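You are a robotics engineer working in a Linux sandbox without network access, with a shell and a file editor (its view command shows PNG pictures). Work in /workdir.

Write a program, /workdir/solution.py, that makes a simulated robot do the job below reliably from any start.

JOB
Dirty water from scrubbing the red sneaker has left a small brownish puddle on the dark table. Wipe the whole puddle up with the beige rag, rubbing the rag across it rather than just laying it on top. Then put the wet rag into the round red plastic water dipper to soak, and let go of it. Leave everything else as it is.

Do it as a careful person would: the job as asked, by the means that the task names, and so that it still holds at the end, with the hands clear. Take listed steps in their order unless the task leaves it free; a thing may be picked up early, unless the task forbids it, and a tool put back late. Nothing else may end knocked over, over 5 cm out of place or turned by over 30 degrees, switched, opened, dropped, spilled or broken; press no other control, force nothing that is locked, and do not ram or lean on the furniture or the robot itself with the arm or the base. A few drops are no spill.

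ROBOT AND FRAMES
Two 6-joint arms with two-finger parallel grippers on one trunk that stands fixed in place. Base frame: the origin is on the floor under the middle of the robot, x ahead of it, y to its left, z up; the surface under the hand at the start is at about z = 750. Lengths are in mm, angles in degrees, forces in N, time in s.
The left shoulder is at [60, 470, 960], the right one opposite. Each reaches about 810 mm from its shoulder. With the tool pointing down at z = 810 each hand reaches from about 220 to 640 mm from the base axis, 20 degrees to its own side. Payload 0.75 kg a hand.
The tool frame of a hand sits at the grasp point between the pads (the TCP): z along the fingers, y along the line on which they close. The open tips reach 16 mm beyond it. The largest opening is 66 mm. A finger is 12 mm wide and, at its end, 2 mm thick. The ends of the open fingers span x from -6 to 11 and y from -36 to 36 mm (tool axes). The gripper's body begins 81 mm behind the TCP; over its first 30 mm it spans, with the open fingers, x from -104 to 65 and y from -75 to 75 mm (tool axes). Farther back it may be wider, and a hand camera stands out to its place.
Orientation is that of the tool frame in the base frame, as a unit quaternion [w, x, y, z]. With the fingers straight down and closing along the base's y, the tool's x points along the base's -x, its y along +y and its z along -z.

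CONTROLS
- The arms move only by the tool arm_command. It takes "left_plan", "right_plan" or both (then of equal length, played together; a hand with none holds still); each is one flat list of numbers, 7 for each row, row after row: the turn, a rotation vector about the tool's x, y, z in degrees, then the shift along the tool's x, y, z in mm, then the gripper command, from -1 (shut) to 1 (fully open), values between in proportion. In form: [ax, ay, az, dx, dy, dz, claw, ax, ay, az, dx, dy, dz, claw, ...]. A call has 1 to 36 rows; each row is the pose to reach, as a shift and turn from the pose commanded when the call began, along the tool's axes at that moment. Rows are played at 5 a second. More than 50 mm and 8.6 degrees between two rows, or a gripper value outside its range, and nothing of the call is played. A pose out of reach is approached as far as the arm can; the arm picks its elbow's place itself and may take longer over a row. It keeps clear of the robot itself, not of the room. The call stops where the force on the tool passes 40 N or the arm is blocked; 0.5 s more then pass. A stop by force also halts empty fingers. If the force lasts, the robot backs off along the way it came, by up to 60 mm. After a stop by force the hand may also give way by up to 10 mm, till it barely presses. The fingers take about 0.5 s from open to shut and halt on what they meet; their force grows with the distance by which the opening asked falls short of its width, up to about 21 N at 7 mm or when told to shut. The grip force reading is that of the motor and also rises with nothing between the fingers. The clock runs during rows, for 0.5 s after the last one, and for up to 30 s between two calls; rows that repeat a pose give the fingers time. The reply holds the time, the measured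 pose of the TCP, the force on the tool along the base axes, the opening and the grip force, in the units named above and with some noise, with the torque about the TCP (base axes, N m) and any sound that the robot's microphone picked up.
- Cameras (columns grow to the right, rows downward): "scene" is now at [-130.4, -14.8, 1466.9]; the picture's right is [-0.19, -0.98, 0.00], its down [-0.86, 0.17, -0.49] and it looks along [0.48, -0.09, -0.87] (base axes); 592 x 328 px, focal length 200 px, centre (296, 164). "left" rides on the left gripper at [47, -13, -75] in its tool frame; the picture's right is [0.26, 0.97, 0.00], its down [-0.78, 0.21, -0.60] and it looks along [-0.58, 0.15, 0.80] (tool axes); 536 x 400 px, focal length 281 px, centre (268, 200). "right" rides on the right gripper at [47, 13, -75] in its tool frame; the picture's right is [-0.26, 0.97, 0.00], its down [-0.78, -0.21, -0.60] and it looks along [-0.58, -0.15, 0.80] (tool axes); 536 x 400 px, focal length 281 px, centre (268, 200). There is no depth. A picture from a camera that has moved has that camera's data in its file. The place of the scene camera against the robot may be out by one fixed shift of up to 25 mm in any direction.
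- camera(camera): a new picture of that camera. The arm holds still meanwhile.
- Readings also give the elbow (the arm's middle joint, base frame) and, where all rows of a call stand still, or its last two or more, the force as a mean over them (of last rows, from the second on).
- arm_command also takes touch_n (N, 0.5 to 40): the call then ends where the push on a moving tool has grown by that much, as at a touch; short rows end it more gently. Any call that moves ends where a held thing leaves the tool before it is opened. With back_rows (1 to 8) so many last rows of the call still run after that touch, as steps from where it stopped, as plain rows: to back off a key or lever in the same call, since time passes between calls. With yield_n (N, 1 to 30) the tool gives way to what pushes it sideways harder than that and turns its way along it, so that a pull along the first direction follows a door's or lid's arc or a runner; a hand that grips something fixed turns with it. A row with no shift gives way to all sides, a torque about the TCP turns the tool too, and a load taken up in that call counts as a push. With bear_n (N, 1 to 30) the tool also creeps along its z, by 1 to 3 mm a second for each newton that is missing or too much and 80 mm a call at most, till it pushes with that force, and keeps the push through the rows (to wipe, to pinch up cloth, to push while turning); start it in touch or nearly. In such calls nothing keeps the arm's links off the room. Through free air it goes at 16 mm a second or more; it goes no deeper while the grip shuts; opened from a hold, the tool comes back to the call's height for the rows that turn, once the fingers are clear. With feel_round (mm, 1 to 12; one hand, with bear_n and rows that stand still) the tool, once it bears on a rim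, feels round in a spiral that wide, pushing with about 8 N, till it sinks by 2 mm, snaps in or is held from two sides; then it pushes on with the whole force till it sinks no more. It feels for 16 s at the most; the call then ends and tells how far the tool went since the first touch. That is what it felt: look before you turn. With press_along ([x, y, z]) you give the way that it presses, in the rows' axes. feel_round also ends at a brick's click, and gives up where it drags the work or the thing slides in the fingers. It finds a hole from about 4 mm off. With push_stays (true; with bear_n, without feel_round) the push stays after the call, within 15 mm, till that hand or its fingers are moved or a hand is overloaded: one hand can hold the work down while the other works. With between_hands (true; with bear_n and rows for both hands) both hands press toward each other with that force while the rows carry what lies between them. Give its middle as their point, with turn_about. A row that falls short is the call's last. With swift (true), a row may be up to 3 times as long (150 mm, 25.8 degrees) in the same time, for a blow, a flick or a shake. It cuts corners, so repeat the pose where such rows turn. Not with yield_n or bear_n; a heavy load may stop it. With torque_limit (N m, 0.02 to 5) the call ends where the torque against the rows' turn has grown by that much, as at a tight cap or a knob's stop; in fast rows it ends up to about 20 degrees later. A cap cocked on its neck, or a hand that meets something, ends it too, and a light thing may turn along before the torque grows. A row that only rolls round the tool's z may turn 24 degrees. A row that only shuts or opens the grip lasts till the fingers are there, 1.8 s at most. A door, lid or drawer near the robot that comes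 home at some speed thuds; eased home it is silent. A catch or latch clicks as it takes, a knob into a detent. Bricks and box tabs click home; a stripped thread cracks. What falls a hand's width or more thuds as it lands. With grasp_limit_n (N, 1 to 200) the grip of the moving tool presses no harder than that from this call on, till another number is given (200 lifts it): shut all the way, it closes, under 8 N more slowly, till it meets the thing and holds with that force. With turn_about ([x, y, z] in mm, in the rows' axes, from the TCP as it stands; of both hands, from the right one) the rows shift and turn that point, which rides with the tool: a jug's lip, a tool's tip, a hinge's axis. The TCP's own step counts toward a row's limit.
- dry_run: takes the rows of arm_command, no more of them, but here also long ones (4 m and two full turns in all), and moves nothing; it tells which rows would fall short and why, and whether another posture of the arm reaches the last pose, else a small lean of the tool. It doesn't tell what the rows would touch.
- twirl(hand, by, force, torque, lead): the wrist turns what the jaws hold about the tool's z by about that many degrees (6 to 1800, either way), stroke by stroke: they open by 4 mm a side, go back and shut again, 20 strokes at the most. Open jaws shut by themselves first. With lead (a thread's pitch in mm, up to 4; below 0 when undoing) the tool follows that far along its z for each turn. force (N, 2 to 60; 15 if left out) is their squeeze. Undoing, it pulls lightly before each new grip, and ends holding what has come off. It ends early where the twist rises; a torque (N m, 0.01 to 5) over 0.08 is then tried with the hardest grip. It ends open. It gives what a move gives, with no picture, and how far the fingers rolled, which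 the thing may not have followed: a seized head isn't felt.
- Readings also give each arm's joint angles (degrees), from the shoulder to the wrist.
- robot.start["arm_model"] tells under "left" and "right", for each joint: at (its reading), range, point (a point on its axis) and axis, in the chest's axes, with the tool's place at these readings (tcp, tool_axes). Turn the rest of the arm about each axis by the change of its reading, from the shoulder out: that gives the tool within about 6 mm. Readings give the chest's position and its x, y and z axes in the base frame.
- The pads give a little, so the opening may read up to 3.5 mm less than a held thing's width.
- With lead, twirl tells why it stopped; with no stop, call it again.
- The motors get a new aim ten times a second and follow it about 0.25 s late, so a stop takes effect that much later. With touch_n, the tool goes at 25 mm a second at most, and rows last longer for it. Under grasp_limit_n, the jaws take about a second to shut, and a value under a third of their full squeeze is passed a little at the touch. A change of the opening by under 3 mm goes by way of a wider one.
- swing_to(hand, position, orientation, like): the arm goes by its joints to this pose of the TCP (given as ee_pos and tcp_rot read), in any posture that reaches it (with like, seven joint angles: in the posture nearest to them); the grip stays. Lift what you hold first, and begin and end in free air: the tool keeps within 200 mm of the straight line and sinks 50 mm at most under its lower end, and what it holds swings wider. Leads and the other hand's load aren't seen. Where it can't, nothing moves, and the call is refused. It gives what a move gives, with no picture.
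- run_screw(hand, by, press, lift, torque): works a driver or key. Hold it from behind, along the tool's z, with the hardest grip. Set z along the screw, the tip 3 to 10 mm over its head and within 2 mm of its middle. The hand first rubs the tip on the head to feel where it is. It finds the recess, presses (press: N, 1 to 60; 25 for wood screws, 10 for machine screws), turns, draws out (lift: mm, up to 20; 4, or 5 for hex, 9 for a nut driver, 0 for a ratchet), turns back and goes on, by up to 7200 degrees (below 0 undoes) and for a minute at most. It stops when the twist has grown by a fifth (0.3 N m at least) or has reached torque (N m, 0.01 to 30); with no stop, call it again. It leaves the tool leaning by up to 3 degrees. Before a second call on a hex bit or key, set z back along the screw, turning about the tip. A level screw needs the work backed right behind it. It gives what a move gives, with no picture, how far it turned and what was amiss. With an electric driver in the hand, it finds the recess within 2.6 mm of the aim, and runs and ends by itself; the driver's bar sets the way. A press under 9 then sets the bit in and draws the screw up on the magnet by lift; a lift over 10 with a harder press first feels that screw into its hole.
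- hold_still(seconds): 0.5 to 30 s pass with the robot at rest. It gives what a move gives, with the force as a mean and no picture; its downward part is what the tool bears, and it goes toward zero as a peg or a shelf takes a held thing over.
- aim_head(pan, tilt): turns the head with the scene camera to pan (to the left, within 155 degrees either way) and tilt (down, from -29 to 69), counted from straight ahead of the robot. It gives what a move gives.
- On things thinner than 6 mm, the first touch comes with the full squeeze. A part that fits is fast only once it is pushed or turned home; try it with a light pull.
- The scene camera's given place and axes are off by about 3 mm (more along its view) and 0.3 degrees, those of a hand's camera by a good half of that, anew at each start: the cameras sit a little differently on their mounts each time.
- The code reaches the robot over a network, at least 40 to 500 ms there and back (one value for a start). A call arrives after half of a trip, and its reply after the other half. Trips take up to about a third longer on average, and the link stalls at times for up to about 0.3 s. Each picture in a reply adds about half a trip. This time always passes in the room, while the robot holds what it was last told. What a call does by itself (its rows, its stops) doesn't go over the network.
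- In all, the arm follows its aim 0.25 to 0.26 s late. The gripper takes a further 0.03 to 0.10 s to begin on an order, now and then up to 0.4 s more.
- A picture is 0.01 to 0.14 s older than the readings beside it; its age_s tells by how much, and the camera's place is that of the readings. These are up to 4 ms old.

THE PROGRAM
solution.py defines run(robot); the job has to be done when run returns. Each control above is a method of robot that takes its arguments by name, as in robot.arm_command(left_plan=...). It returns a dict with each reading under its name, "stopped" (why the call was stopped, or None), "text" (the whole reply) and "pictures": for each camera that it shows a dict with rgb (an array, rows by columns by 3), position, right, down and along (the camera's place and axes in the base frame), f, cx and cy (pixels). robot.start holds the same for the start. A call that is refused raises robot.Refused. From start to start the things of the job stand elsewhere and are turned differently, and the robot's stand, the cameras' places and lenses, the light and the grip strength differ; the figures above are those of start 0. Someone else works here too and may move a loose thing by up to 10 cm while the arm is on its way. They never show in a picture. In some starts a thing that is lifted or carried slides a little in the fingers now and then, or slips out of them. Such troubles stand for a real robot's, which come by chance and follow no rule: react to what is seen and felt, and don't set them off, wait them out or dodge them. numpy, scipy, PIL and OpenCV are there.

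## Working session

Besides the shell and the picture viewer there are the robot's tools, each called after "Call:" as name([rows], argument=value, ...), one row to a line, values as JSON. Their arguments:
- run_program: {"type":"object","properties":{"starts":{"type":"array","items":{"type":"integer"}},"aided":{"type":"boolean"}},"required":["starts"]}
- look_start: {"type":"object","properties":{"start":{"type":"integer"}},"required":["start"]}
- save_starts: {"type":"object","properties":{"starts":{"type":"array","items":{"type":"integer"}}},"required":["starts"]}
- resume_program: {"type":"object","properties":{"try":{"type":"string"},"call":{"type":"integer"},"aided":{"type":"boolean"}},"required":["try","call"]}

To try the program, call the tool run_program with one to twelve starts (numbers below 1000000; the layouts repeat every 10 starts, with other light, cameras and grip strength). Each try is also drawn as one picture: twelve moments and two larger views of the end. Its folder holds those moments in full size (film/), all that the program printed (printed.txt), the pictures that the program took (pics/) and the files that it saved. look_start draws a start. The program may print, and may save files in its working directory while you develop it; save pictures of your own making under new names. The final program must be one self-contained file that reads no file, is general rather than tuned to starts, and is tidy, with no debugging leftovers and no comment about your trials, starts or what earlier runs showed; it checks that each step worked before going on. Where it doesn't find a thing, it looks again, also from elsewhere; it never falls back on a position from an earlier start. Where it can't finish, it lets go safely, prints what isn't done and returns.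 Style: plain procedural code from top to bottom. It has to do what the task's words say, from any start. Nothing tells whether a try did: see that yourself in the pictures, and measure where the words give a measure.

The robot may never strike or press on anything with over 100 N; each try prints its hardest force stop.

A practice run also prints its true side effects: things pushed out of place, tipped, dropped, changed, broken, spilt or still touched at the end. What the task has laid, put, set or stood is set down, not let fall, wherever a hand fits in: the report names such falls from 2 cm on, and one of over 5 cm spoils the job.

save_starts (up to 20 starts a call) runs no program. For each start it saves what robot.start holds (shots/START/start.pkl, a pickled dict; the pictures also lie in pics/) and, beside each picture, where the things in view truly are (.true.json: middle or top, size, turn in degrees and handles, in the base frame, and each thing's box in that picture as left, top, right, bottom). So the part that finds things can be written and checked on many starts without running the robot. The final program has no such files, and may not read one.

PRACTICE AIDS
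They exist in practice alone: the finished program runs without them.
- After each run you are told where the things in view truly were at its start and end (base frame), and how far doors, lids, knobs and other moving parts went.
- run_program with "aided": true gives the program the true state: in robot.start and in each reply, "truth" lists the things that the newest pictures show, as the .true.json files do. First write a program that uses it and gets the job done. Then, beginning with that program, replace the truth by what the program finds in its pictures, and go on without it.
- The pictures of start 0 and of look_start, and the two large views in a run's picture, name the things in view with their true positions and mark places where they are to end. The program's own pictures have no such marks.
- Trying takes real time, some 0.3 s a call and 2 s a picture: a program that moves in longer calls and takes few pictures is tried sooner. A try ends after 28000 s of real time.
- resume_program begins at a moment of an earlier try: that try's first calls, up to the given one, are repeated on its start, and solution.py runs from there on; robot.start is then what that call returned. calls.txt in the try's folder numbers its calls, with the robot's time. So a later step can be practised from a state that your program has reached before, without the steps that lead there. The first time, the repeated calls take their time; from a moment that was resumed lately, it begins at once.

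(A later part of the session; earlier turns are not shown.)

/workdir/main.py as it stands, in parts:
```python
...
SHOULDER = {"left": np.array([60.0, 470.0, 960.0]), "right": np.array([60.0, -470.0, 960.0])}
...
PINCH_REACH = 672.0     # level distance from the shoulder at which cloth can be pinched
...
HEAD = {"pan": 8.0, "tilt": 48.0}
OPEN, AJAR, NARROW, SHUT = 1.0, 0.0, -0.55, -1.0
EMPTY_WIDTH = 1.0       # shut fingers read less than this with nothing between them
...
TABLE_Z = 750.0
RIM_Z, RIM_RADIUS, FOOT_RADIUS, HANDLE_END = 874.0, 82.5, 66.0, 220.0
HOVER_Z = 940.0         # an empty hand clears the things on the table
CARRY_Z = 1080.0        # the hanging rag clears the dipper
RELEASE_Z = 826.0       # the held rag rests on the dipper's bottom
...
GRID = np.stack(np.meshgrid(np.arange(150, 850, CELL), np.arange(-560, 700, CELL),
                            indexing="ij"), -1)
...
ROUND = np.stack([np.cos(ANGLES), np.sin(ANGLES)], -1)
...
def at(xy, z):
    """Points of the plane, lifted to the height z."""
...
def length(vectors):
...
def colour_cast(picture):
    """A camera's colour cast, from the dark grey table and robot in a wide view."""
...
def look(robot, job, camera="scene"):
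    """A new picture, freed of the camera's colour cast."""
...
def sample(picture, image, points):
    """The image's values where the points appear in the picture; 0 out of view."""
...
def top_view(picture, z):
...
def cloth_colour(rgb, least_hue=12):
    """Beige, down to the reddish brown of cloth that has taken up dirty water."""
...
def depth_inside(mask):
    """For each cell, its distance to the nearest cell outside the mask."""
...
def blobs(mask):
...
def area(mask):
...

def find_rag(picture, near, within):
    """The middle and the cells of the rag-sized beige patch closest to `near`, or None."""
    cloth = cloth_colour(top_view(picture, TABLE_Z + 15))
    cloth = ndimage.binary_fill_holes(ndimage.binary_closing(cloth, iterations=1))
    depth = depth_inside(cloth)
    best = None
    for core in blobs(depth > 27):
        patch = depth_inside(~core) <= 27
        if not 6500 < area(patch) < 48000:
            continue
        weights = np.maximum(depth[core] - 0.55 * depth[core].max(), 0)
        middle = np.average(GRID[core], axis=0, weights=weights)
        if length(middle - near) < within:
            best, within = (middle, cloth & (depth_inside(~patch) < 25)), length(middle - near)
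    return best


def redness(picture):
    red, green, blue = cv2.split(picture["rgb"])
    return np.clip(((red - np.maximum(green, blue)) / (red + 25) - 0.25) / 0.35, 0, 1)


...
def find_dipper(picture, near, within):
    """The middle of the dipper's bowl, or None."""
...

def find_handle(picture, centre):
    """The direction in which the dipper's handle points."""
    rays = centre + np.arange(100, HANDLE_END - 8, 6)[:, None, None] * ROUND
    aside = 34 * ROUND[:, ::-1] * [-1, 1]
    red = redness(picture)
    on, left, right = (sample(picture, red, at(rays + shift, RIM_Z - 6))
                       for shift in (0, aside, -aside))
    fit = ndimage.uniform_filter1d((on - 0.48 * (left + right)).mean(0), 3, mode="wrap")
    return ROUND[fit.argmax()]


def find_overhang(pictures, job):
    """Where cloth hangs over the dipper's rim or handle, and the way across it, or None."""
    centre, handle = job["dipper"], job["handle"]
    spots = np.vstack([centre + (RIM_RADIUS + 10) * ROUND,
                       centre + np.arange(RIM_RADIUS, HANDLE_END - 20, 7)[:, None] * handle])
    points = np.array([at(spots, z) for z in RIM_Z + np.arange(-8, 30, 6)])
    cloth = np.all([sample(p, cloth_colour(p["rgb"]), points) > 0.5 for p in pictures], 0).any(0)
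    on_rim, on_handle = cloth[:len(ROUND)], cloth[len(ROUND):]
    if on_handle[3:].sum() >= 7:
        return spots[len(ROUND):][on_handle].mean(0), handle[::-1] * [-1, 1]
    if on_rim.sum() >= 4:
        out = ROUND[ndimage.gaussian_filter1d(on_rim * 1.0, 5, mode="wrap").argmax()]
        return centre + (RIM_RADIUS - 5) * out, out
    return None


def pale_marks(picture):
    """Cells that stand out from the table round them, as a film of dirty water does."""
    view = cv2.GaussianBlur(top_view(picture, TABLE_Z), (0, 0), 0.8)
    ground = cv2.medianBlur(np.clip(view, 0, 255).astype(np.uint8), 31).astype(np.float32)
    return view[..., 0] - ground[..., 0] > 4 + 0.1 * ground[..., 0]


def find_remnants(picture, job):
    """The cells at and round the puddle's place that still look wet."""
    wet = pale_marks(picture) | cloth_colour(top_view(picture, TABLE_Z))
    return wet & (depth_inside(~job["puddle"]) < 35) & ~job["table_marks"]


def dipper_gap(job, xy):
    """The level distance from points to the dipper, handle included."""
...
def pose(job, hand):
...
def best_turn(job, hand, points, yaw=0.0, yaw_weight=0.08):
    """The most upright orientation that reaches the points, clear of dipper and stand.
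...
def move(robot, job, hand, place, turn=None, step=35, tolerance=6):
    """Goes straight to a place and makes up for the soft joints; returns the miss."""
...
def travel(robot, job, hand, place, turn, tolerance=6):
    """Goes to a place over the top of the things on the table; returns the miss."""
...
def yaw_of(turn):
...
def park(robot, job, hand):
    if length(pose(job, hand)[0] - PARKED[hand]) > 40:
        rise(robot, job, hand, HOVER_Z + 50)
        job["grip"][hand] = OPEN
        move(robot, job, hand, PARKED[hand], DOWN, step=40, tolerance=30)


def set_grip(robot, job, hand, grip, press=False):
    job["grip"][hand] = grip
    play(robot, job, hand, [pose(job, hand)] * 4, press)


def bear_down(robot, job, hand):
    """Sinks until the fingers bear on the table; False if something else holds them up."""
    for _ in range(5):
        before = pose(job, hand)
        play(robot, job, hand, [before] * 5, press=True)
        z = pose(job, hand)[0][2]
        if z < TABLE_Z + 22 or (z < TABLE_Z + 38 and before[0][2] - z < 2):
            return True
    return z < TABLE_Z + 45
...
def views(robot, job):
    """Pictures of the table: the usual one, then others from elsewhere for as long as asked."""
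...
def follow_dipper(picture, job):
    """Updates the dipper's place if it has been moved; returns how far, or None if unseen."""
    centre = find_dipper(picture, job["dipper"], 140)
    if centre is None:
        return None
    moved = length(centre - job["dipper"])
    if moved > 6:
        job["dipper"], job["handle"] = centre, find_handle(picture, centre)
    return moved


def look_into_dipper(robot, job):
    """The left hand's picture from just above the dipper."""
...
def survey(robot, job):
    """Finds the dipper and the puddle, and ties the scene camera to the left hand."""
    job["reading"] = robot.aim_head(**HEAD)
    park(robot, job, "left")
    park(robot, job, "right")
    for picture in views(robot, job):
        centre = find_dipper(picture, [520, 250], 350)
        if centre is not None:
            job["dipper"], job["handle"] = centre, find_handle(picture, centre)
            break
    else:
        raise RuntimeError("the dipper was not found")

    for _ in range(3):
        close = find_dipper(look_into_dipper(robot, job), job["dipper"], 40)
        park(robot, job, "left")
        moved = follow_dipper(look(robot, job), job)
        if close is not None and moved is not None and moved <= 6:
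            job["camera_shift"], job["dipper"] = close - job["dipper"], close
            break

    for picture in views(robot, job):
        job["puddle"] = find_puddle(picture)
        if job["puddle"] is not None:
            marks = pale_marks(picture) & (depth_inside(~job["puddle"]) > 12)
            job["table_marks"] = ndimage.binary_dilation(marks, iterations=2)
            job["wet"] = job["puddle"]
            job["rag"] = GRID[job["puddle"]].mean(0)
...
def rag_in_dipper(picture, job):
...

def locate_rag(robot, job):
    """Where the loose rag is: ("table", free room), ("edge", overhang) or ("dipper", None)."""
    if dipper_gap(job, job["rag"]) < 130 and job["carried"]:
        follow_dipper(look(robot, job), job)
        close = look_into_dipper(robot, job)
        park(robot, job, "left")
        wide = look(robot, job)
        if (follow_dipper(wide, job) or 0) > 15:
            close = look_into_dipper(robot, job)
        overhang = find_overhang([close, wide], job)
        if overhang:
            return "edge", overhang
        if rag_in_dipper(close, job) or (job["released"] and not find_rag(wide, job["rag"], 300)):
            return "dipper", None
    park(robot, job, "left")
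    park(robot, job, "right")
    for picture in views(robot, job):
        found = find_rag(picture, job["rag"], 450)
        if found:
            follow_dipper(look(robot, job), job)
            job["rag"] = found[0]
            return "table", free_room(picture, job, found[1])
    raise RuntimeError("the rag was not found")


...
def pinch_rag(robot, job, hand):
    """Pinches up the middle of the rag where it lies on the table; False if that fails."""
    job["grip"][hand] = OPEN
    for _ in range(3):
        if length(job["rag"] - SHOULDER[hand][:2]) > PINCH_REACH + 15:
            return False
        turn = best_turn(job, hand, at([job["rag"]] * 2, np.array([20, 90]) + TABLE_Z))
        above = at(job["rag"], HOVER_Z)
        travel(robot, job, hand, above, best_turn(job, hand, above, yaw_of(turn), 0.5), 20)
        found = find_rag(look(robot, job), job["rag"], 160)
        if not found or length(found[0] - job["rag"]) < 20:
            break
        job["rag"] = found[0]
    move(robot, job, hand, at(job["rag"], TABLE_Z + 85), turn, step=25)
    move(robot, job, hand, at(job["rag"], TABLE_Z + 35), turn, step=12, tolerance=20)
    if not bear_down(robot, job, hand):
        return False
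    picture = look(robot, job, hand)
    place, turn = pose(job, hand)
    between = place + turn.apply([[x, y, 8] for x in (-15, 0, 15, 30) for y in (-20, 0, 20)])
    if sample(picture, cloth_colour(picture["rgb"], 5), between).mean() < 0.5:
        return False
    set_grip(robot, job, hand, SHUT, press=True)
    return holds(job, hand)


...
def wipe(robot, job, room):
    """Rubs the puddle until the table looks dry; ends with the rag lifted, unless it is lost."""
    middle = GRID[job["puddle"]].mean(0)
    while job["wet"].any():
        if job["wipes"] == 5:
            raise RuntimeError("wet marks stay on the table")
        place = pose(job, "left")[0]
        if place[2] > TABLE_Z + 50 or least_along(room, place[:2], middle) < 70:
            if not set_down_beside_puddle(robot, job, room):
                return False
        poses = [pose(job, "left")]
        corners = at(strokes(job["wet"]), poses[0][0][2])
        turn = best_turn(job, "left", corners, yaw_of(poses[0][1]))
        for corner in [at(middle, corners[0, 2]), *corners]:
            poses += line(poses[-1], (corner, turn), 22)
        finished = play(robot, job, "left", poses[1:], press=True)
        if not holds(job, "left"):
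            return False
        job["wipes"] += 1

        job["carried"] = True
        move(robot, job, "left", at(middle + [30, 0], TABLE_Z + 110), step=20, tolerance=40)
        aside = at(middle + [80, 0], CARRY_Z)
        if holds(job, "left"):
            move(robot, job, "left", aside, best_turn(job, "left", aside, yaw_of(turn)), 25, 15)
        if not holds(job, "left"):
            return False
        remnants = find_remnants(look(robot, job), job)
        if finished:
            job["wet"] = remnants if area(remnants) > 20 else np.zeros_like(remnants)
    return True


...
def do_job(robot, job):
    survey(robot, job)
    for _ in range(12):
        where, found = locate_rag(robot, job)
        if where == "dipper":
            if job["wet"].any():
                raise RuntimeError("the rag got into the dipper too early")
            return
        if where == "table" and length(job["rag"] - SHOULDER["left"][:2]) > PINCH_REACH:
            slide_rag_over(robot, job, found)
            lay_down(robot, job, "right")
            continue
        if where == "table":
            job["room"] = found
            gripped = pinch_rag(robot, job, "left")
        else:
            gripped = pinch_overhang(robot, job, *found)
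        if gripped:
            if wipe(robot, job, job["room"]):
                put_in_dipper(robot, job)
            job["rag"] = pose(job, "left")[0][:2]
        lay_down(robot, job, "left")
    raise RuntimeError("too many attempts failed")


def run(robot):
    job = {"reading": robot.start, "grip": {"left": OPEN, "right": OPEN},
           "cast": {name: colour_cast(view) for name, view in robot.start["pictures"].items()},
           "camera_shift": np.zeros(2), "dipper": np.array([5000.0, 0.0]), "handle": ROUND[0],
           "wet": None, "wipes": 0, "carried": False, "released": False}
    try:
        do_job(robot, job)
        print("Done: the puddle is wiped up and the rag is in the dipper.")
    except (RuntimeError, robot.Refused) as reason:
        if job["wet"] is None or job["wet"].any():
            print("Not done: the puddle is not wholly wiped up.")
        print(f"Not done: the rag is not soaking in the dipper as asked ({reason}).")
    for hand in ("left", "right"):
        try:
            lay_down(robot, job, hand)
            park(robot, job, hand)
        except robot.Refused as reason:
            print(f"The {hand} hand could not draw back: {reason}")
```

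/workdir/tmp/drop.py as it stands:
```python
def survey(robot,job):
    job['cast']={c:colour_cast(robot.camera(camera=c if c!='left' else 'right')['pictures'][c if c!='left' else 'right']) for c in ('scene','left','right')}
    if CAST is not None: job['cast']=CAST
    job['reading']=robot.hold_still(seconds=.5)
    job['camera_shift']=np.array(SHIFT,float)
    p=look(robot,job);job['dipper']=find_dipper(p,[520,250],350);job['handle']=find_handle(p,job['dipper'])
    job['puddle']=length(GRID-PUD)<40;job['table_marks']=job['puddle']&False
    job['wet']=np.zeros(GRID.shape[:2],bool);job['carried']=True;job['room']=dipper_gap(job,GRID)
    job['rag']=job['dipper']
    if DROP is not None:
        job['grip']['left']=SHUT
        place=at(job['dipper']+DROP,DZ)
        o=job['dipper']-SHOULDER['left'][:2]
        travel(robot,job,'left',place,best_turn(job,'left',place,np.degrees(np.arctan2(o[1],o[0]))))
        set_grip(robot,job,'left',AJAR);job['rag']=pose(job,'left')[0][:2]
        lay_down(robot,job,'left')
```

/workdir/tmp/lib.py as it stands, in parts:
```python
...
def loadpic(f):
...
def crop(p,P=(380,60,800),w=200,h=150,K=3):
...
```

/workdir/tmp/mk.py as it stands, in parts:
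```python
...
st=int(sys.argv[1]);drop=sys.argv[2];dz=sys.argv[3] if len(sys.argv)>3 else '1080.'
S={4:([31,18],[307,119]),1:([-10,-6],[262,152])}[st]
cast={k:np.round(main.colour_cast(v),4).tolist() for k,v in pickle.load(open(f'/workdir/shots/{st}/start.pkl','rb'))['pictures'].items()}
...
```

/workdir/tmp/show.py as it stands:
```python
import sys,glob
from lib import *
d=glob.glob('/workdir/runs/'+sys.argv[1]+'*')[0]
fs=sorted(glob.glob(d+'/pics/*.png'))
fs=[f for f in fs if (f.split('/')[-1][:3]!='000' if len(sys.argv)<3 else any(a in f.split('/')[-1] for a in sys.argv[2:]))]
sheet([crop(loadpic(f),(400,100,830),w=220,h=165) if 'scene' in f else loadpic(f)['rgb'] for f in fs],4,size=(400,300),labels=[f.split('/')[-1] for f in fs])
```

```bash
cd /workdir && for r in 010_start4 011_start1; do cut -c1-170 runs/$r/log.txt | sed 's/hull.*low/low/' | grep -v "find_dipper\|put_in_dipper/move\|park" | tail -n +5| uniq | head -42; done; cd tmp && python show.py 010 && cp a.png b.png && python show.py 011 && python -c "
from PIL import Image
a,b=Image.open('b.png'),Image.open('a.png')
a=a.crop((0,300,1600,900));b=b.crop((0,300,1600,900))
c=Image.new('RGB',(1600,1200));c.paste(a,(0,0));c.paste(b,(0,600));c.resize((1280,960)).save('a.png')"
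```

```text
      > find_handle 115
 112.1 l survey/travel/move               n=8 aim=[ 510  262 1080] p=[ 508  262 1078] yaw=-11 lean=7 F=[-21  10 -11] w=7.8  
 114.0 l survey/set_grip                  n=4 aim=[ 508  262 1078] p=[ 510  263 1079] yaw=-10 lean=7 F=[-15   6  -7] w=32.9  
 115.9 l survey/lay_down/set_grip         n=4 aim=[ 510  263 1079] p=[ 510  262 1079] yaw=-10 lean=7 F=[-21  10 -12] w=65.9  
      T scene [493.0, 248.0, 763.0] top 798.0 low 753.0
 118.5 l g/locate_rag/look_into_dipper/travel/move n=5 aim=[551 366 950] p=[554 364 954] yaw=-10 lean=1 F=[ 4 -1  7] w=65.9  
      T left [493.0, 248.0, 763.0] top 798.0 low 753.0
      T scene [493.0, 248.0, 763.0] top 798.0 low 753.0
      > find_overhang None
      > rag_in_dipper False
      T scene [493.0, 248.0, 763.0] top 798.0 low 753.0
      > find_rag (array([459., 263.]), np.float64(27175.0))
      T scene [493.0, 248.0, 763.0] top 798.0 low 753.0
      > locate_rag table
 129.4 l pinch_rag/travel/move            n=15 aim=[459 263 940] p=[454 266 940] yaw=-99 lean=1 F=[-14   9  -2] w=65.9  
      T scene [493.0, 248.0, 763.0] top 798.0 low 753.0
      > find_rag (array([459., 262.]), np.float64(27218.75))
 132.0 l pinch_rag/move                   n=5 aim=[459 263 835] p=[464 262 837] yaw=-101 lean=18 F=[-8  6  4] w=65.9  
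 133.9 l pinch_rag/move                   n=5 aim=[459 263 785] p=[462 262 787] yaw=-100 lean=18 F=[-2  2  5] w=65.9  
 135.8 l pinch_rag/bear_down              n=5 aim=[462 262 787] p=[462 262 776] yaw=-100 lean=18 F=[-4  3  8] w=65.9  
 137.8 l pinch_rag/bear_down              n=5 aim=[462 262 776] p=[463 262 775] yaw=-100 lean=18 F=[-4  2  9] w=65.9  
      T left [493.0, 248.0, 761.0] top 782.0 low 753.0
 141.5 l pinch_rag/set_grip               n=4 aim=[463 262 775] p=[465 261 775] yaw=-100 lean=18 F=[-6  4 10] w=9.3  
 145.1 l put_in_dipper/rise/move          n=13 aim=[ 465  261 1080] p=[ 466  262 1061] yaw=-100 lean=18 F=[ -8   5 -10] w=9.2  
      T scene [465.0, 256.0, 1005.0] top 1067.0 low 905.0
      T scene [613.0, 356.0, 1033.0] top 1093.0 low 936.0
      T scene [607.0, 358.0, 944.0] top 1003.0 low 845.0
      T scene [607.0, 356.0, 869.0] top 930.0 low 770.0
 161.5 l put_in_dipper/coil_down          n=21 aim=[595 357 826] p=[593 361 823] yaw=-99 lean=1 F=[-24   6   0] w=7.6  
 168.0 l put_in_dipper/set_grip           n=4 aim=[593 361 823] p=[594 360 823] yaw=-100 lean=1 F=[-13   3   2] w=33.5  
 176.8 l lay_down/set_grip                n=4 aim=[598 354 973] p=[598 355 974] yaw=-10 lean=7 F=[28 -6  6] w=66.1  
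      T scene [602.0, 352.0, 787.0] top 827.0 low 756.0
 178.8 l g/locate_rag/look_into_dipper/travel/move n=2 aim=[551 366 950] p=[553 364 953] yaw=-10 lean=0 F=[23 -5  2] w=66.1  
      T left [602.0, 352.0, 787.0] top 827.0 low 756.0
      T scene [602.0, 352.0, 787.0] top 827.0 low 756.0
      > find_overhang None
      > rag_in_dipper True
      > locate_rag dipper
      > find_handle -155
  59.5 l survey/travel/move               n=6 aim=[ 361  278 1080] p=[ 366  275 1074] yaw=-19 lean=2 F=[ 14 -10   7] w=5.5  
  60.4 l survey/travel/move               n=1 aim=[ 361  278 1080] p=[ 362  280 1080] yaw=-20 lean=0 F=[14 -8  6] w=5.5  
  62.1 l survey/set_grip                  n=4 aim=[ 362  280 1080] p=[ 361  280 1080] yaw=-21 lean=0 F=[ 6 -4 -1] w=33.2  
  63.9 l survey/lay_down/set_grip         n=4 aim=[ 361  280 1080] p=[ 361  280 1080] yaw=-21 lean=0 F=[ 7 -4  0] w=66.0  
      T scene [317.0, 286.0, 763.0] top 798.0 low 753.0
  65.9 l g/locate_rag/look_into_dipper/travel/move n=5 aim=[428 359 950] p=[428 357 963] yaw=-20 lean=2 F=[ 2 -1  7] w=66.0  
  66.9 l g/locate_rag/look_into_dipper/travel/move n=1 aim=[428 359 950] p=[428 360 949] yaw=-20 lean=0 F=[-1 -1  5] w=66.0  
      T left [317.0, 286.0, 763.0] top 798.0 low 753.0
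      T scene [317.0, 286.0, 763.0] top 798.0 low 753.0
      > find_overhang None
      > rag_in_dipper False
      T scene [317.0, 286.0, 763.0] top 798.0 low 753.0
      > find_rag (array([289., 278.]), np.float64(32806.25))
      T scene [317.0, 286.0, 763.0] top 798.0 low 753.0
      > locate_rag table
  73.7 l pinch_rag/travel/move            n=8 aim=[289 278 940] p=[289 282 947] yaw=1 lean=1 F=[-2  2  3] w=66.0  
      T scene [317.0, 286.0, 763.0] top 798.0 low 753.0
      > find_rag (array([289., 278.]), np.float64(32800.0))
  75.8 l pinch_rag/move                   n=5 aim=[289 278 835] p=[292 276 837] yaw=1 lean=28 F=[ 1 -3  7] w=66.0  
  77.5 l pinch_rag/move                   n=5 aim=[289 278 785] p=[290 277 786] yaw=-0 lean=29 F=[ 1 -3  5] w=66.0  
  79.2 l pinch_rag/bear_down              n=5 aim=[290 277 786] p=[290 278 777] yaw=-1 lean=29 F=[ 1 -1  5] w=66.0  
  81.0 l pinch_rag/bear_down              n=5 aim=[290 278 777] p=[290 276 772] yaw=-1 lean=29 F=[-1  4 16] w=66.0  
      T left [317.0, 285.0, 763.0] top 798.0 low 753.0
  84.2 l pinch_rag/set_grip               n=4 aim=[290 276 772] p=[290 276 771] yaw=-1 lean=29 F=[-1  2 12] w=4.5  
  87.5 l put_in_dipper/rise/move          n=13 aim=[ 290  276 1080] p=[ 290  276 1062] yaw=-1 lean=27 F=[ 1 -3 -9] w=4.5  
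      T scene [304.0, 273.0, 979.0] top 1071.0 low 864.0
      T scene [469.0, 347.0, 987.0] top 1082.0 low 872.0
      T scene [469.0, 346.0, 912.0] top 1007.0 low 799.0
      T scene [468.0, 350.0, 838.0] top 931.0 low 757.0
 101.5 l put_in_dipper/coil_down          n=21 aim=[471 346 826] p=[467 348 822] yaw=-110 lean=0 F=[-13   4   3] w=4.3  
 103.4 l put_in_dipper/set_grip           n=4 aim=[467 348 822] p=[468 348 823] yaw=-110 lean=0 F=[-13   4   2] w=33.3  
 110.2 l lay_down/set_grip                n=4 aim=[471 345 972] p=[472 346 974] yaw=-20 lean=0 F=[ 3  0 -6] w=66.0  
      T scene [477.0, 353.0, 784.0] top 839.0 low 757.0
 111.7 l g/locate_rag/look_into_dipper/travel/move n=2 aim=[428 359 950] p=[432 358 954] yaw=-20 lean=0 F=[17 -4  1] w=66.0  
      T left [477.0, 353.0, 784.0] top 839.0 low 757.0
      T scene [477.0, 353.0, 784.0] top 839.0 low 757.0
      > find_overhang None
      > rag_in_dipper True
      > locate_rag dipper
```

View /workdir/tmp/a.png

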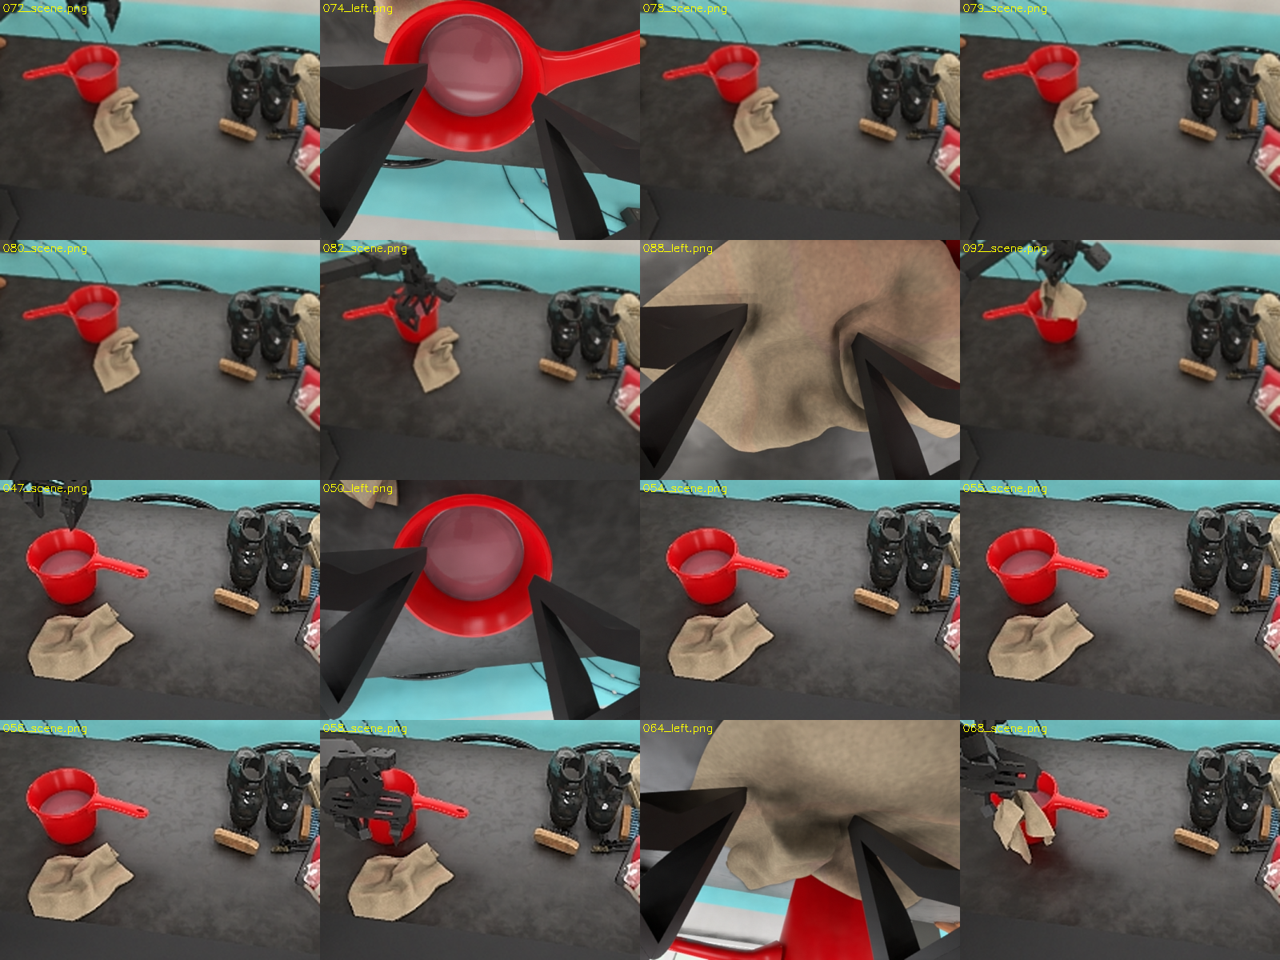

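```bash
cd /workdir/tmp && cat t1.py | head -20; cat > t5.py <<'EOF'
import sys,glob;sys.path.insert(0,'/workdir')
from lib import *
import main as M
from scipy import ndimage
def hfit(picture,centre):
    rays = centre + np.arange(100, M.HANDLE_END - 8, 6)[:, None, None] * M.ROUND
    aside = 34 * M.ROUND[:, ::-1] * [-1, 1]
    red = M.redness(picture)
    on, left, right = (M.sample(picture, red, M.at(rays + shift, M.RIM_Z - 6)) for shift in (0, aside, -aside))
    fit = ndimage.uniform_filter1d((on - 0.48 * (left + right)).mean(0), 3, mode="wrap")
    return int(fit.argmax()*5),round(float(fit.max()),2)
for d in sorted(glob.glob('/workdir/runs/00[56]_*')):
    fs=sorted(glob.glob(d+'/pics/*scene.png'));cast=M.colour_cast(loadpic(fs[0]));o=[];c=None
    for f in fs[1:]:
        p=loadpic(f);p['rgb']=p['rgb'].astype(np.float32)/cast
        c2=M.find_dipper(p,[520,250] if c is None else c,350 if c is None else 140)
        if c is None:c=c2
        o.append('None' if c2 is None else '%d:%.2f/%d'%(*hfit(p,c2),np.linalg.norm(c2-c)))
    print(d[-10:],' '.join(o))
EOF
python t5.py
```

```text
import sys,time;sys.path.insert(0,'/workdir')
from lib import *
import main as M,glob
class R:
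    def __init__(s,p):s.p=p
    def camera(s,camera):return {'pictures':{camera:s.p}}
def L(p,ref=None,shift=(0,0)): return M.look(R(p),{'camera_shift':np.array(shift,float),'cast':{'scene':M.colour_cast(ref or p)}})
if __name__=='__main__':
  for s in range(20):
    p=L(load(s)['pictures']['scene']);t=truth(s);t0=time.time()
    d=t['red water dipper'];a=np.radians(d['yaw']);c=np.array(d['centre'][:2])-71.5*np.array([np.cos(a),np.sin(a)]);rc=np.array(t['beige rag']['centre'][:2])
    D=M.find_dipper(p,[520,250],350);h=M.find_handle(p,D);P=M.find_puddle(p);pc=M.GRID[P].mean(0);r=M.find_rag(p,pc,450)
    job=dict(dipper=D,handle=h,puddle=P);room=M.free_room(p,job,r[1])
    st=M.at(M.strokes(P),772.);T=M.best_turn(job,'left',st,-70)
    pm=M.pale_marks(p)&(M.depth_inside(~P)>12)&(M.depth_inside(~P)<70)
    print(s,(D-c).round(),round(np.degrees(np.arctan2(h[1],h[0]))-d['yaw']),'pud',(pc-rc).round(),M.area(P),'rag',(r[0]-rc).round(),M.area(r[1]),'room',M.least_along(room,r[0],pc).round(),'wipe',round(M.yaw_of(T)),T.apply([0,0,1]).round(2),'marks',M.area(pm),round(time.time()-t0,1))
  print(M.strokes(P).round().tolist())
005_start1 260:0.73/0 260:0.73/0 260:0.73/0 260:0.73/0 260:0.73/0 260:0.73/0 260:0.73/0 260:0.73/0 260:0.73/0 260:0.73/0 260:0.73/0 260:0.73/0 260:0.73/0 260:0.73/0 260:0.73/0 260:0.73/0 260:0.73/0 260:0.73/0 260:0.73/0 260:0.73/0 260:0.73/0 260:0.73/0 260:0.73/0 260:0.73/0 260:0.73/0 260:0.73/0 260:0.73/0 260:0.73/0 260:0.73/0 260:0.73/0 260:0.73/0 260:0.73/0 260:0.73/0 260:0.73/0 260:0.73/0 260:0.73/0 260:0.73/0 260:0.73/0 260:0.73/0
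005_start2 355:0.47/0 355:0.46/1 355:0.46/1 355:0.46/1 355:0.46/1 355:0.46/0 355:0.46/0 355:0.47/0 355:0.46/2 355:0.45/2 200:0.22/0 200:0.21/0 200:0.20/1 195:0.21/2 200:0.20/1 200:0.20/0 355:0.46/0
005_start5 215:0.38/0 215:0.38/0 215:0.38/0 215:0.38/0 215:0.38/0 215:0.38/0 215:0.38/0 215:0.38/0 215:0.41/0 210:0.41/1 215:0.38/0 215:0.38/0 215:0.39/1 215:0.39/2 215:0.39/1 215:0.38/0 215:0.38/0
006_start0 180:0.50/0 185:0.49/1 185:0.49/1 185:0.49/1 185:0.49/1 185:0.49/1 185:0.49/1 185:0.49/1 185:0.04/4 185:0.49/1 185:0.49/1 180:0.53/2 180:0.54/4 180:0.50/2 180:0.50/0 185:0.49/1
006_start1 260:0.74/0 260:0.73/0 260:0.74/0 260:0.73/0 260:0.73/0 260:0.64/4 205:0.21/0 205:0.21/0 260:0.72/1 260:0.71/2 260:0.71/2 260:0.73/0 260:0.74/0
006_start3 0:0.55/0 0:0.53/1 0:0.56/0 0:0.53/1 0:0.55/0 0:0.56/1 0:0.39/0 0:0.40/0 0:0.56/1 355:0.30/2 355:0.41/1 0:0.55/0 0:0.53/1
006_start4 115:0.72/0 115:0.72/0 115:0.72/0 115:0.72/0 115:0.72/0 115:0.72/0 115:0.72/0 115:0.72/0 115:0.69/5 115:0.71/1 115:0.71/1 115:0.71/0 115:0.70/2 115:0.70/2 115:0.71/0 115:0.72/0 105:0.70/7 105:0.70/8
006_start6 265:0.66/0 265:0.66/0 265:0.66/0 265:0.66/0 265:0.66/0 265:0.65/0 265:0.66/0 265:0.66/0 265:0.65/2 200:0.30/1 200:0.30/1 265:0.64/1 265:0.64/1 265:0.64/1 265:0.66/0 265:0.66/0
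006_start7 30:0.58/0 30:0.58/0 30:0.58/1 30:0.58/0 30:0.58/0 30:0.58/0 30:0.58/0 30:0.58/0 30:0.59/1 30:0.57/1 30:0.57/1 200:0.17/1 200:0.17/1 200:0.17/1 30:0.53/1 30:0.58/1
006_start8 95:0.68/0 95:0.68/0 95:0.68/0 95:0.68/0 95:0.68/0 95:0.68/0 95:0.68/0 95:0.68/0 95:0.72/3 95:0.68/0 95:0.68/0 95:0.67/1 90:0.66/2 95:0.67/1 95:0.67/1 95:0.69/1
006_start9 95:0.70/0 95:0.71/1 95:0.70/0 95:0.70/0 95:0.70/0 95:0.71/1 95:0.70/0 95:0.70/0 100:0.69/2 95:0.70/0 95:0.70/0 95:0.70/0 95:0.74/2 95:0.74/2 95:0.71/1 95:0.70/0
```

```bash
cd /workdir && python - <<'EOF'
s=open('main.py').read()
def rep(a,b,n=1):
    global s
    assert s.count(a)==n,(a,s.count(a))
    s=s.replace(a,b)
rep('''def find_handle(picture, centre):
    """The direction in which the dipper's handle points."""''','''def find_handle(picture, centre, last_seen=None):
    """The direction in which the dipper's handle points; as last seen while it is hidden."""''')
rep('''    return ROUND[fit.argmax()]
''','''    return ROUND[fit.argmax()] if fit.max() > 0.34 or last_seen is None else last_seen
''')
rep('''        job["dipper"], job["handle"] = centre, find_handle(picture, centre)
    return moved''','''        job["dipper"] = centre
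    job["handle"] = find_handle(picture, centre, job["handle"])
    return moved''')
rep('CARRY_Z = 1080.0','CARRY_Z = 1100.0')
rep('OPEN, AJAR, NARROW, SHUT = 1.0, 0.0,','OPEN, AJAR, NARROW, SHUT = 1.0, 0.15,')
rep('''    return wet & (depth_inside(~job["puddle"]) < 35) & ~job["table_marks"]
''','''    wet &= (depth_inside(~job["puddle"]) < 35) & ~job["table_marks"]
    return wet & (area(wet) > 20)
''')
rep('''        job["wipes"] += 1

        job["carried"] = True
''','''        job["wipes"] += 1
        job["rubbed"] |= finished

''')
rep('''        remnants = find_remnants(look(robot, job), job)
        if finished:
            job["wet"] = remnants if area(remnants) > 20 else np.zeros_like(remnants)
''','''        if job["rubbed"]:
            job["wet"] = find_remnants(look(robot, job), job)
''')
rep('''        place = pose(job, "left")[0]
        if place[2] > TABLE_Z + 50''','''        follow_dipper(look(robot, job), job)
        room = np.minimum(room, dipper_gap(job, GRID))
        place = pose(job, "left")[0]
        if place[2] > TABLE_Z + 50''')
rep('''job["rag"]) < 130 and job["carried"]:''','''job["rag"]) < 130 and job["wipes"]:''')
rep('''        where, found = locate_rag(robot, job)
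''','''        where, found = locate_rag(robot, job)
        if job["rubbed"] and job["wet"].any():
            job["wet"] = find_remnants(look(robot, job), job)
''')
rep('"carried": False','"rubbed": False')
open('main.py','w').write(s)
EOF
sed -i "s/job\['carried'\]=True/job['wipes']=1;job['rubbed']=True/" tmp/drop.py; sed -i 's/\[262,152\]/[293,148]/' tmp/mk.py; python tmp/mk.py 1 "[0,-150]"
```

```text
(no output)
```

Call:
resume_program(try="006_start1", call=27, aided=true)

```text
start 1: the program ran to its end; ended at 114 s after 45 calls; force stops 0; side effects: none; picture: runs/012_start1/film.png
truly, at the start (base frame, mm): beige rag middle [342.0, -122.0, 767.0], its own corners [[364.0, -101.0, 752.0], [438.0, -111.0, 760.0], [262.0, -225.0, 759.0], [295.0, -59.0, 753.0]], 41% lying open; red water dipper middle [467.0, 283.0, 812.0], turned -98.0 degrees; black-bristled shoe brush middle [481.0, -81.0, 768.0], turned -108.0 degrees; brass wire brush middle [472.0, -251.0, 760.0], turned -83.0 degrees; black detail brush middle [495.0, -274.0, 760.0], turned -85.0 degrees; right red sneaker middle [435.0, -347.0, 801.0], turned -41.0 degrees
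truly, at the end (base frame, mm): beige rag middle [483.0, 425.0, 788.0], its own corners [[496.0, 439.0, 831.0], [527.0, 434.0, 764.0], [546.0, 434.0, 760.0], [473.0, 444.0, 756.0]], 18% lying open; red water dipper middle [467.0, 364.0, 812.0], turned -107.0 degrees; soap pump middle [399.0, -598.0, 912.0], slid to -0.0 (shut 0.0, open 10.0); pump top middle [398.0, -594.0, 823.0], turned -90.0 degrees; right red sneaker middle [435.0, -347.0, 801.0], turned -41.0 degrees; blue scrubbing brush middle [289.0, -503.0, 765.0], turned -111.0 degrees; soap pump bottle middle [398.0, -594.0, 813.0], turned -90.0 degrees; white cleaner spray button middle [492.0, -589.0, 856.0], slid to -0.0 (shut 0.0, open 4.0); clear spray cap middle [492.0, -589.0, 848.0], turned -90.0 degrees; white spray cap middle [489.0, -632.0, 867.0], turned -102.0 degrees; white cleaner spray middle [492.0, -589.0, 798.0], turned -90.0 degrees; brass wire brush middle [472.0, -251.0, 760.0], turned -83.0 degrees; waterproofing spray can middle [489.0, -632.0, 805.0], turned -102.0 degrees; black detail brush middle [495.0, -274.0, 760.0], turned -85.0 degrees; inner lace end middle [597.0, -408.0, 783.0]
truly, parts that move: soap pump slides from 0 (shut) to 10 (open) mm: -0 at the start, -0 to -0 on the way, -0 at the end; white cleaner spray button slides from 0 (shut) to 4 (open) mm: -0 at the start, -0 to -0 on the way, -0 at the end
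Done: the puddle is wiped up and the rag is in the dipper.
shift [-10.  -6.] wipes 1
```

```bash
cd /workdir && cat > tmp/lg.sh <<'EOF'
cut -c1-190 /workdir/runs/$1*/log.txt | sed 's/hull.*low/low/; s/  */ /g' | grep -v "find_dipper\|find_handle\|put_in_dipper/move\|park\|look_into" | uniq
EOF
sh tmp/lg.sh 012 | tail -n +4; cd tmp && python show.py 012 && python -c "
from PIL import Image
a=Image.open('a.png');a=a.crop((0,300,1600,a.size[1]));a.resize((1200,a.size[1]*3//4)).save('a.png')"
```

```text
 T scene [345.0, 153.0, 1047.0] top 1138.0 low 916.0
 59.3 l survey/travel/move n=5 aim=[ 471 196 1080] p=[ 471 197 1080] yaw=-19 lean=7 F=[-18 12 -10] w=5.5 
 61.0 l survey/set_grip n=4 aim=[ 471 197 1080] p=[ 472 198 1080] yaw=-19 lean=7 F=[-18 10 -10] w=38.4 
 62.8 l survey/lay_down/set_grip n=4 aim=[ 472 198 1080] p=[ 474 197 1081] yaw=-19 lean=7 F=[-3 0 1] w=66.1 
 T scene [455.0, 200.0, 840.0] top 895.0 low 753.0
 T left [455.0, 200.0, 840.0] top 895.0 low 753.0
 T scene [455.0, 200.0, 840.0] top 895.0 low 753.0
 > find_overhang None
 > rag_in_dipper False
 T scene [455.0, 200.0, 840.0] top 895.0 low 753.0
 > find_rag (array([499., 214.]), np.float64(25218.75))
 T scene [455.0, 200.0, 840.0] top 895.0 low 753.0
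 > locate_rag table
 72.9 l pinch_rag/travel/move n=12 aim=[499 214 940] p=[493 217 942] yaw=-79 lean=0 F=[-18 10 -4] w=66.1 
 T scene [455.0, 200.0, 840.0] top 895.0 low 753.0
 > find_rag (array([499., 214.]), np.float64(25262.5))
 75.0 l pinch_rag/move n=5 aim=[499 214 835] p=[499 207 838] yaw=-81 lean=23 F=[-21 12 2] w=66.1 
 75.9 l pinch_rag/move n=1 aim=[499 214 835] p=[500 211 835] yaw=-80 lean=24 F=[-16 8 3] w=66.1 
 77.7 l pinch_rag/move n=5 aim=[499 214 785] p=[501 217 786] yaw=-80 lean=24 F=[ 4 -4 4] w=66.1 
 79.4 l pinch_rag/bear_down n=5 aim=[501 217 786] p=[500 220 771] yaw=-80 lean=25 F=[-9 5 8] w=66.1 
 T left [456.0, 202.0, 763.0] top 800.0 low 752.0
 82.0 l pinch_rag/set_grip n=4 aim=[500 220 771] p=[502 220 768] yaw=-80 lean=25 F=[-9 5 10] w=7.4 
 85.8 l put_in_dipper/rise/move n=14 aim=[ 502 220 1100] p=[ 507 220 1073] yaw=-80 lean=20 F=[ 2 -2 -8] w=7.5 
 86.9 l put_in_dipper/rise/move n=2 aim=[ 502 220 1100] p=[ 502 221 1099] yaw=-80 lean=22 F=[ 0 0 -9] w=7.5 
 T scene [502.0, 209.0, 1040.0] top 1116.0 low 933.0
 T scene [481.0, 416.0, 1046.0] top 1118.0 low 945.0
 T scene [482.0, 421.0, 952.0] top 1023.0 low 851.0
 T scene [483.0, 420.0, 871.0] top 941.0 low 779.0
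 100.8 l put_in_dipper/coil_down n=21 aim=[483 425 826] p=[480 427 824] yaw=-99 lean=1 F=[-10 1 4] w=5.8 
 102.5 l put_in_dipper/set_grip n=4 aim=[480 427 824] p=[481 426 823] yaw=-100 lean=1 F=[-11 2 4] w=38.1 
 109.3 l lay_down/set_grip n=4 aim=[482 425 972] p=[482 425 974] yaw=-10 lean=0 F=[-2 1 -8] w=65.9 
 T scene [483.0, 425.0, 788.0] top 839.0 low 756.0
 T left [483.0, 425.0, 788.0] top 839.0 low 756.0
 T scene [483.0, 425.0, 788.0] top 839.0 low 756.0
 > find_overhang None
 > rag_in_dipper True
 > locate_rag dipper
```

View /workdir/tmp/a.png

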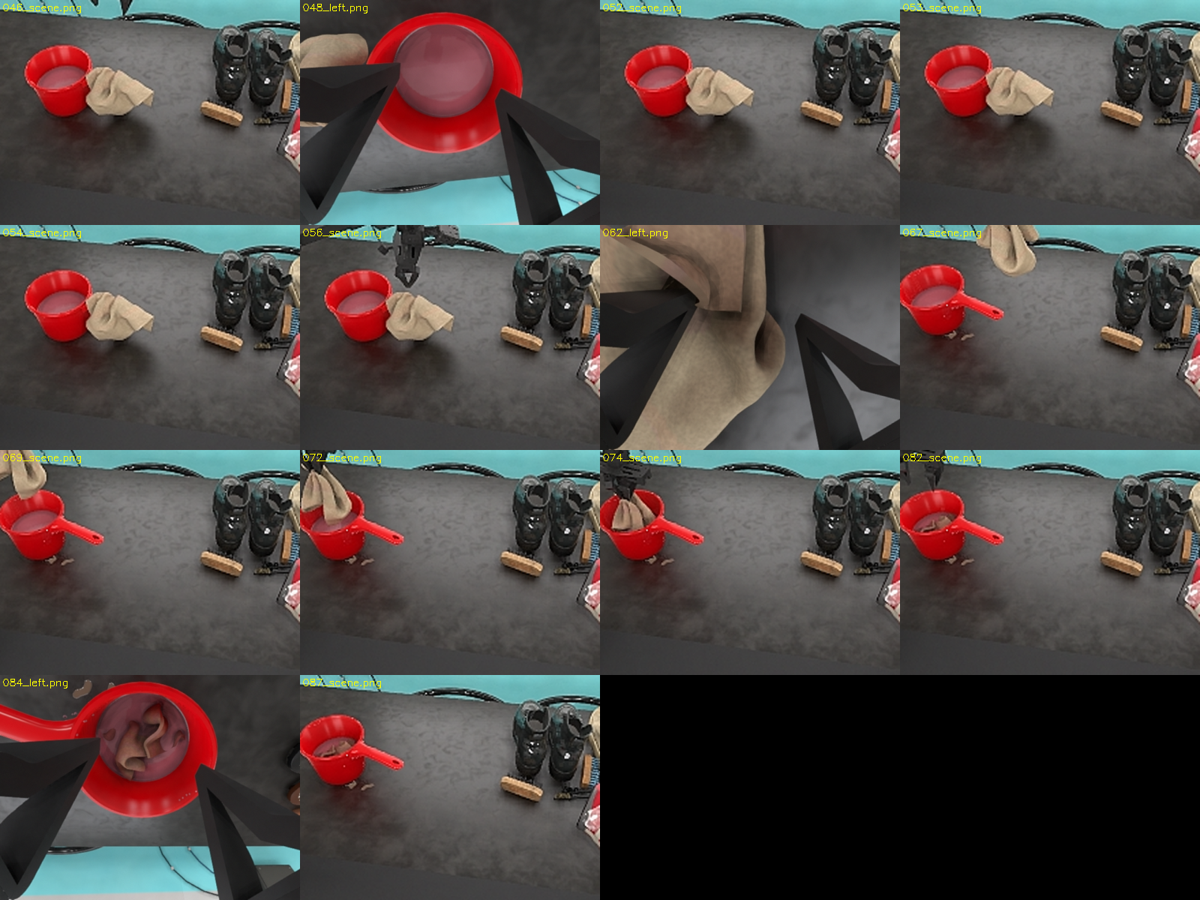

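```bash
cd /workdir && python - <<'EOF'
s=open('main.py').read()
def rep(a,b,n=1):
    global s
    assert s.count(a)==n,(a,s.count(a))
    s=s.replace(a,b)
old=s[s.index('def find_overhang'):s.index('def pale_marks')]
rep(old,'''def find_overhang(wide, close, job):
    """Where cloth hangs over the dipper's handle or rim, and the way across it, or None."""
    centre, handle = job["dipper"], job["handle"]
    cloth = cloth_colour(wide["rgb"])
    across = handle[::-1] * [-1, 1]
    spots = centre + np.arange(RIM_RADIUS + 25, HANDLE_END, 7)[:, None] * handle
    strip = at(spots + np.array([-12, 0, 12])[:, None, None] * across, RIM_Z - 6)
    covered = sample(wide, cloth, strip).min(0) > 0.5
    if covered.sum() >= 7:
        return spots[covered].mean(0), across

    beyond = np.array([at(centre + (RIM_RADIUS + 10) * ROUND, z)
                       for z in RIM_Z + np.arange(-8, 30, 6)])
    in_both = sample(wide, cloth, beyond) - sample(close, ~cloth_colour(close["rgb"]), beyond)
    on_lip = sample(wide, cloth, at(centre + (RIM_RADIUS - 3) * ROUND, RIM_Z - 2))
    covered = np.minimum(on_lip, in_both.max(0)) > 0.5
    if covered.sum() >= 4:
        out = ROUND[ndimage.gaussian_filter1d(covered * 1.0, 5, mode="wrap").argmax()]
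        return centre + (RIM_RADIUS - 5) * out, out
    return None


''')
old=s[s.index('def find_rag'):s.index('def redness')]
rep(old,'''def find_rag(picture, job, within):
    """The rag-sized beige patch closest to the rag's last place, or None.

    Gives its cells and a spot to pinch: its middle, unless the dipper is in the way there."""
    cloth = cloth_colour(top_view(picture, TABLE_Z + 15))
    cloth = ndimage.binary_fill_holes(ndimage.binary_closing(cloth, iterations=1))
    depth = depth_inside(cloth)
    best = None
    for core in blobs(depth > 27):
        patch = depth_inside(~core) <= 27
        spots = GRID[core]
        weights = np.maximum(depth[core] - 0.55 * depth[core].max(), 0)
        middle = np.average(spots, axis=0, weights=weights)
        if 6500 < area(patch) < 48000 and length(middle - job["rag"]) < within:
            within = length(middle - job["rag"])
            cost = length(spots - middle) + 5 * np.maximum(80 - dipper_gap(job, spots), 0)
            best = spots[cost.argmin()], cloth & (depth_inside(~patch) < 25)
    return best


''')
rep('Gives its cells and a spot to pinch: its middle, unless the dipper is in the way there."""','Gives a spot to pinch (its middle, unless the dipper is in the way) and its cells."""')
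rep('find_overhang([close, wide], job)','find_overhang(wide, close, job)')
rep('find_rag(wide, job["rag"], 300)','find_rag(wide, job, 300)')
rep('find_rag(picture, job["rag"], 450)','find_rag(picture, job, 450)')
old=s[s.index('def locate_rag'):s.index('    park(robot, job, "left")\n    park(robot, job, "right")\n    for picture in views(robot, job):\n        found')]
rep(old,'''def inspect_dipper(robot, job):
    """A wide and a close picture of the dipper; the close one sees past the dark fingers."""
    follow_dipper(look(robot, job), job)
    for _ in range(3):
        close = look_into_dipper(robot, job)
        set_grip(robot, job, "left", NARROW)
        close["rgb"] = np.maximum(close["rgb"], look(robot, job, "left")["rgb"])
        park(robot, job, "left")
        wide = look(robot, job)
        if (follow_dipper(wide, job) or 0) <= 15:
            break
    return wide, close


def locate_rag(robot, job):
    """Where the loose rag is: ("table", free room), ("edge", overhang) or ("dipper", None)."""
    if job["wipes"] and dipper_gap(job, job["rag"]) < 130:
        wide, close = inspect_dipper(robot, job)
        overhang = find_overhang(wide, close, job)
        if overhang:
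            return "edge", overhang
        if rag_in_dipper(close, job) or (job["released"] and not find_rag(wide, job, 300)):
            return "dipper", None
''')
old=s[s.index('    job["grip"][hand] = OPEN\n    for _ in range(3):\n        if length(job["rag"]'):s.index('    move(robot, job, hand, at(job["rag"], TABLE_Z + 85)')]
rep(old,'''    job["grip"][hand] = OPEN
    for _ in range(3):
        if length(job["rag"] - SHOULDER[hand][:2]) > PINCH_REACH + 15:
            return False
        if dipper_gap(job, job["rag"]) < 50:
            raise RuntimeError("the rag lies too close under the dipper for the hand")
        turn = best_turn(job, hand, at([job["rag"]] * 2, np.array([20, 90]) + TABLE_Z))
        above = at(job["rag"], HOVER_Z)
        travel(robot, job, hand, above, best_turn(job, hand, above, yaw_of(turn), 0.5), 20)
        picture = look(robot, job)
        dipper_moved = (follow_dipper(picture, job) or 0) > 15
        found = find_rag(picture, job, 160)
        if found and length(found[0] - job["rag"]) > 20:
            job["rag"] = found[0]
        elif not dipper_moved:
            break
''')
rep('''    move(robot, job, hand, at(job["rag"], TABLE_Z + 85), turn, step=25)
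    move(robot, job, hand, at(job["rag"], TABLE_Z + 35), turn,''','''    move(robot, job, hand, at(above[:2], TABLE_Z + 85), turn, step=25)
    move(robot, job, hand, at(above[:2], TABLE_Z + 35), turn,''')
open('main.py','w').write(s)
EOF
python tmp/mk.py 1 "[0,-150]"
```

```text
(no output)
```

Call:
resume_program(try="006_start1", call=27, aided=true)

```text
start 1: the program ran to its end; ended at 174 s after 89 calls; force stops 0; side effects: dipper was pushed out of place; picture: runs/013_start1/film.png
truly, at the start (base frame, mm): beige rag middle [342.0, -122.0, 767.0], its own corners [[364.0, -101.0, 752.0], [438.0, -111.0, 760.0], [262.0, -225.0, 759.0], [295.0, -59.0, 753.0]], 41% lying open; red water dipper middle [467.0, 283.0, 812.0], turned -98.0 degrees; black-bristled shoe brush middle [481.0, -81.0, 768.0], turned -108.0 degrees; brass wire brush middle [472.0, -251.0, 760.0], turned -83.0 degrees; black detail brush middle [495.0, -274.0, 760.0], turned -85.0 degrees; right red sneaker middle [435.0, -347.0, 801.0], turned -41.0 degrees
truly, at the end (base frame, mm): beige rag middle [482.0, 339.0, 784.0], its own corners [[467.0, 300.0, 757.0], [501.0, 343.0, 757.0], [475.0, 281.0, 785.0], [533.0, 299.0, 773.0]], 18% lying open; red water dipper middle [437.0, 295.0, 812.0], turned -139.0 degrees; soap pump middle [399.0, -598.0, 912.0], slid to -0.0 (shut 0.0, open 10.0); pump top middle [398.0, -594.0, 823.0], turned -90.0 degrees; right red sneaker middle [435.0, -347.0, 801.0], turned -41.0 degrees; blue scrubbing brush middle [289.0, -503.0, 765.0], turned -111.0 degrees; soap pump bottle middle [398.0, -594.0, 813.0], turned -90.0 degrees; white cleaner spray button middle [492.0, -589.0, 856.0], slid to -0.0 (shut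 0.0, open 4.0); clear spray cap middle [492.0, -589.0, 848.0], turned -90.0 degrees; white spray cap middle [489.0, -632.0, 867.0], turned -102.0 degrees; white cleaner spray middle [492.0, -589.0, 798.0], turned -90.0 degrees; brass wire brush middle [472.0, -251.0, 760.0], turned -83.0 degrees; waterproofing spray can middle [489.0, -632.0, 805.0], turned -102.0 degrees; black detail brush middle [495.0, -274.0, 760.0], turned -85.0 degrees; inner lace end middle [597.0, -408.0, 783.0]
truly, parts that move: soap pump slides from 0 (shut) to 10 (open) mm: -0 at the start, -0 to -0 on the way, -0 at the end; white cleaner spray button slides from 0 (shut) to 4 (open) mm: -0 at the start, -0 to -0 on the way, -0 at the end
Done: the puddle is wiped up and the rag is in the dipper.
shift [-10.  -6.] wipes 1
```

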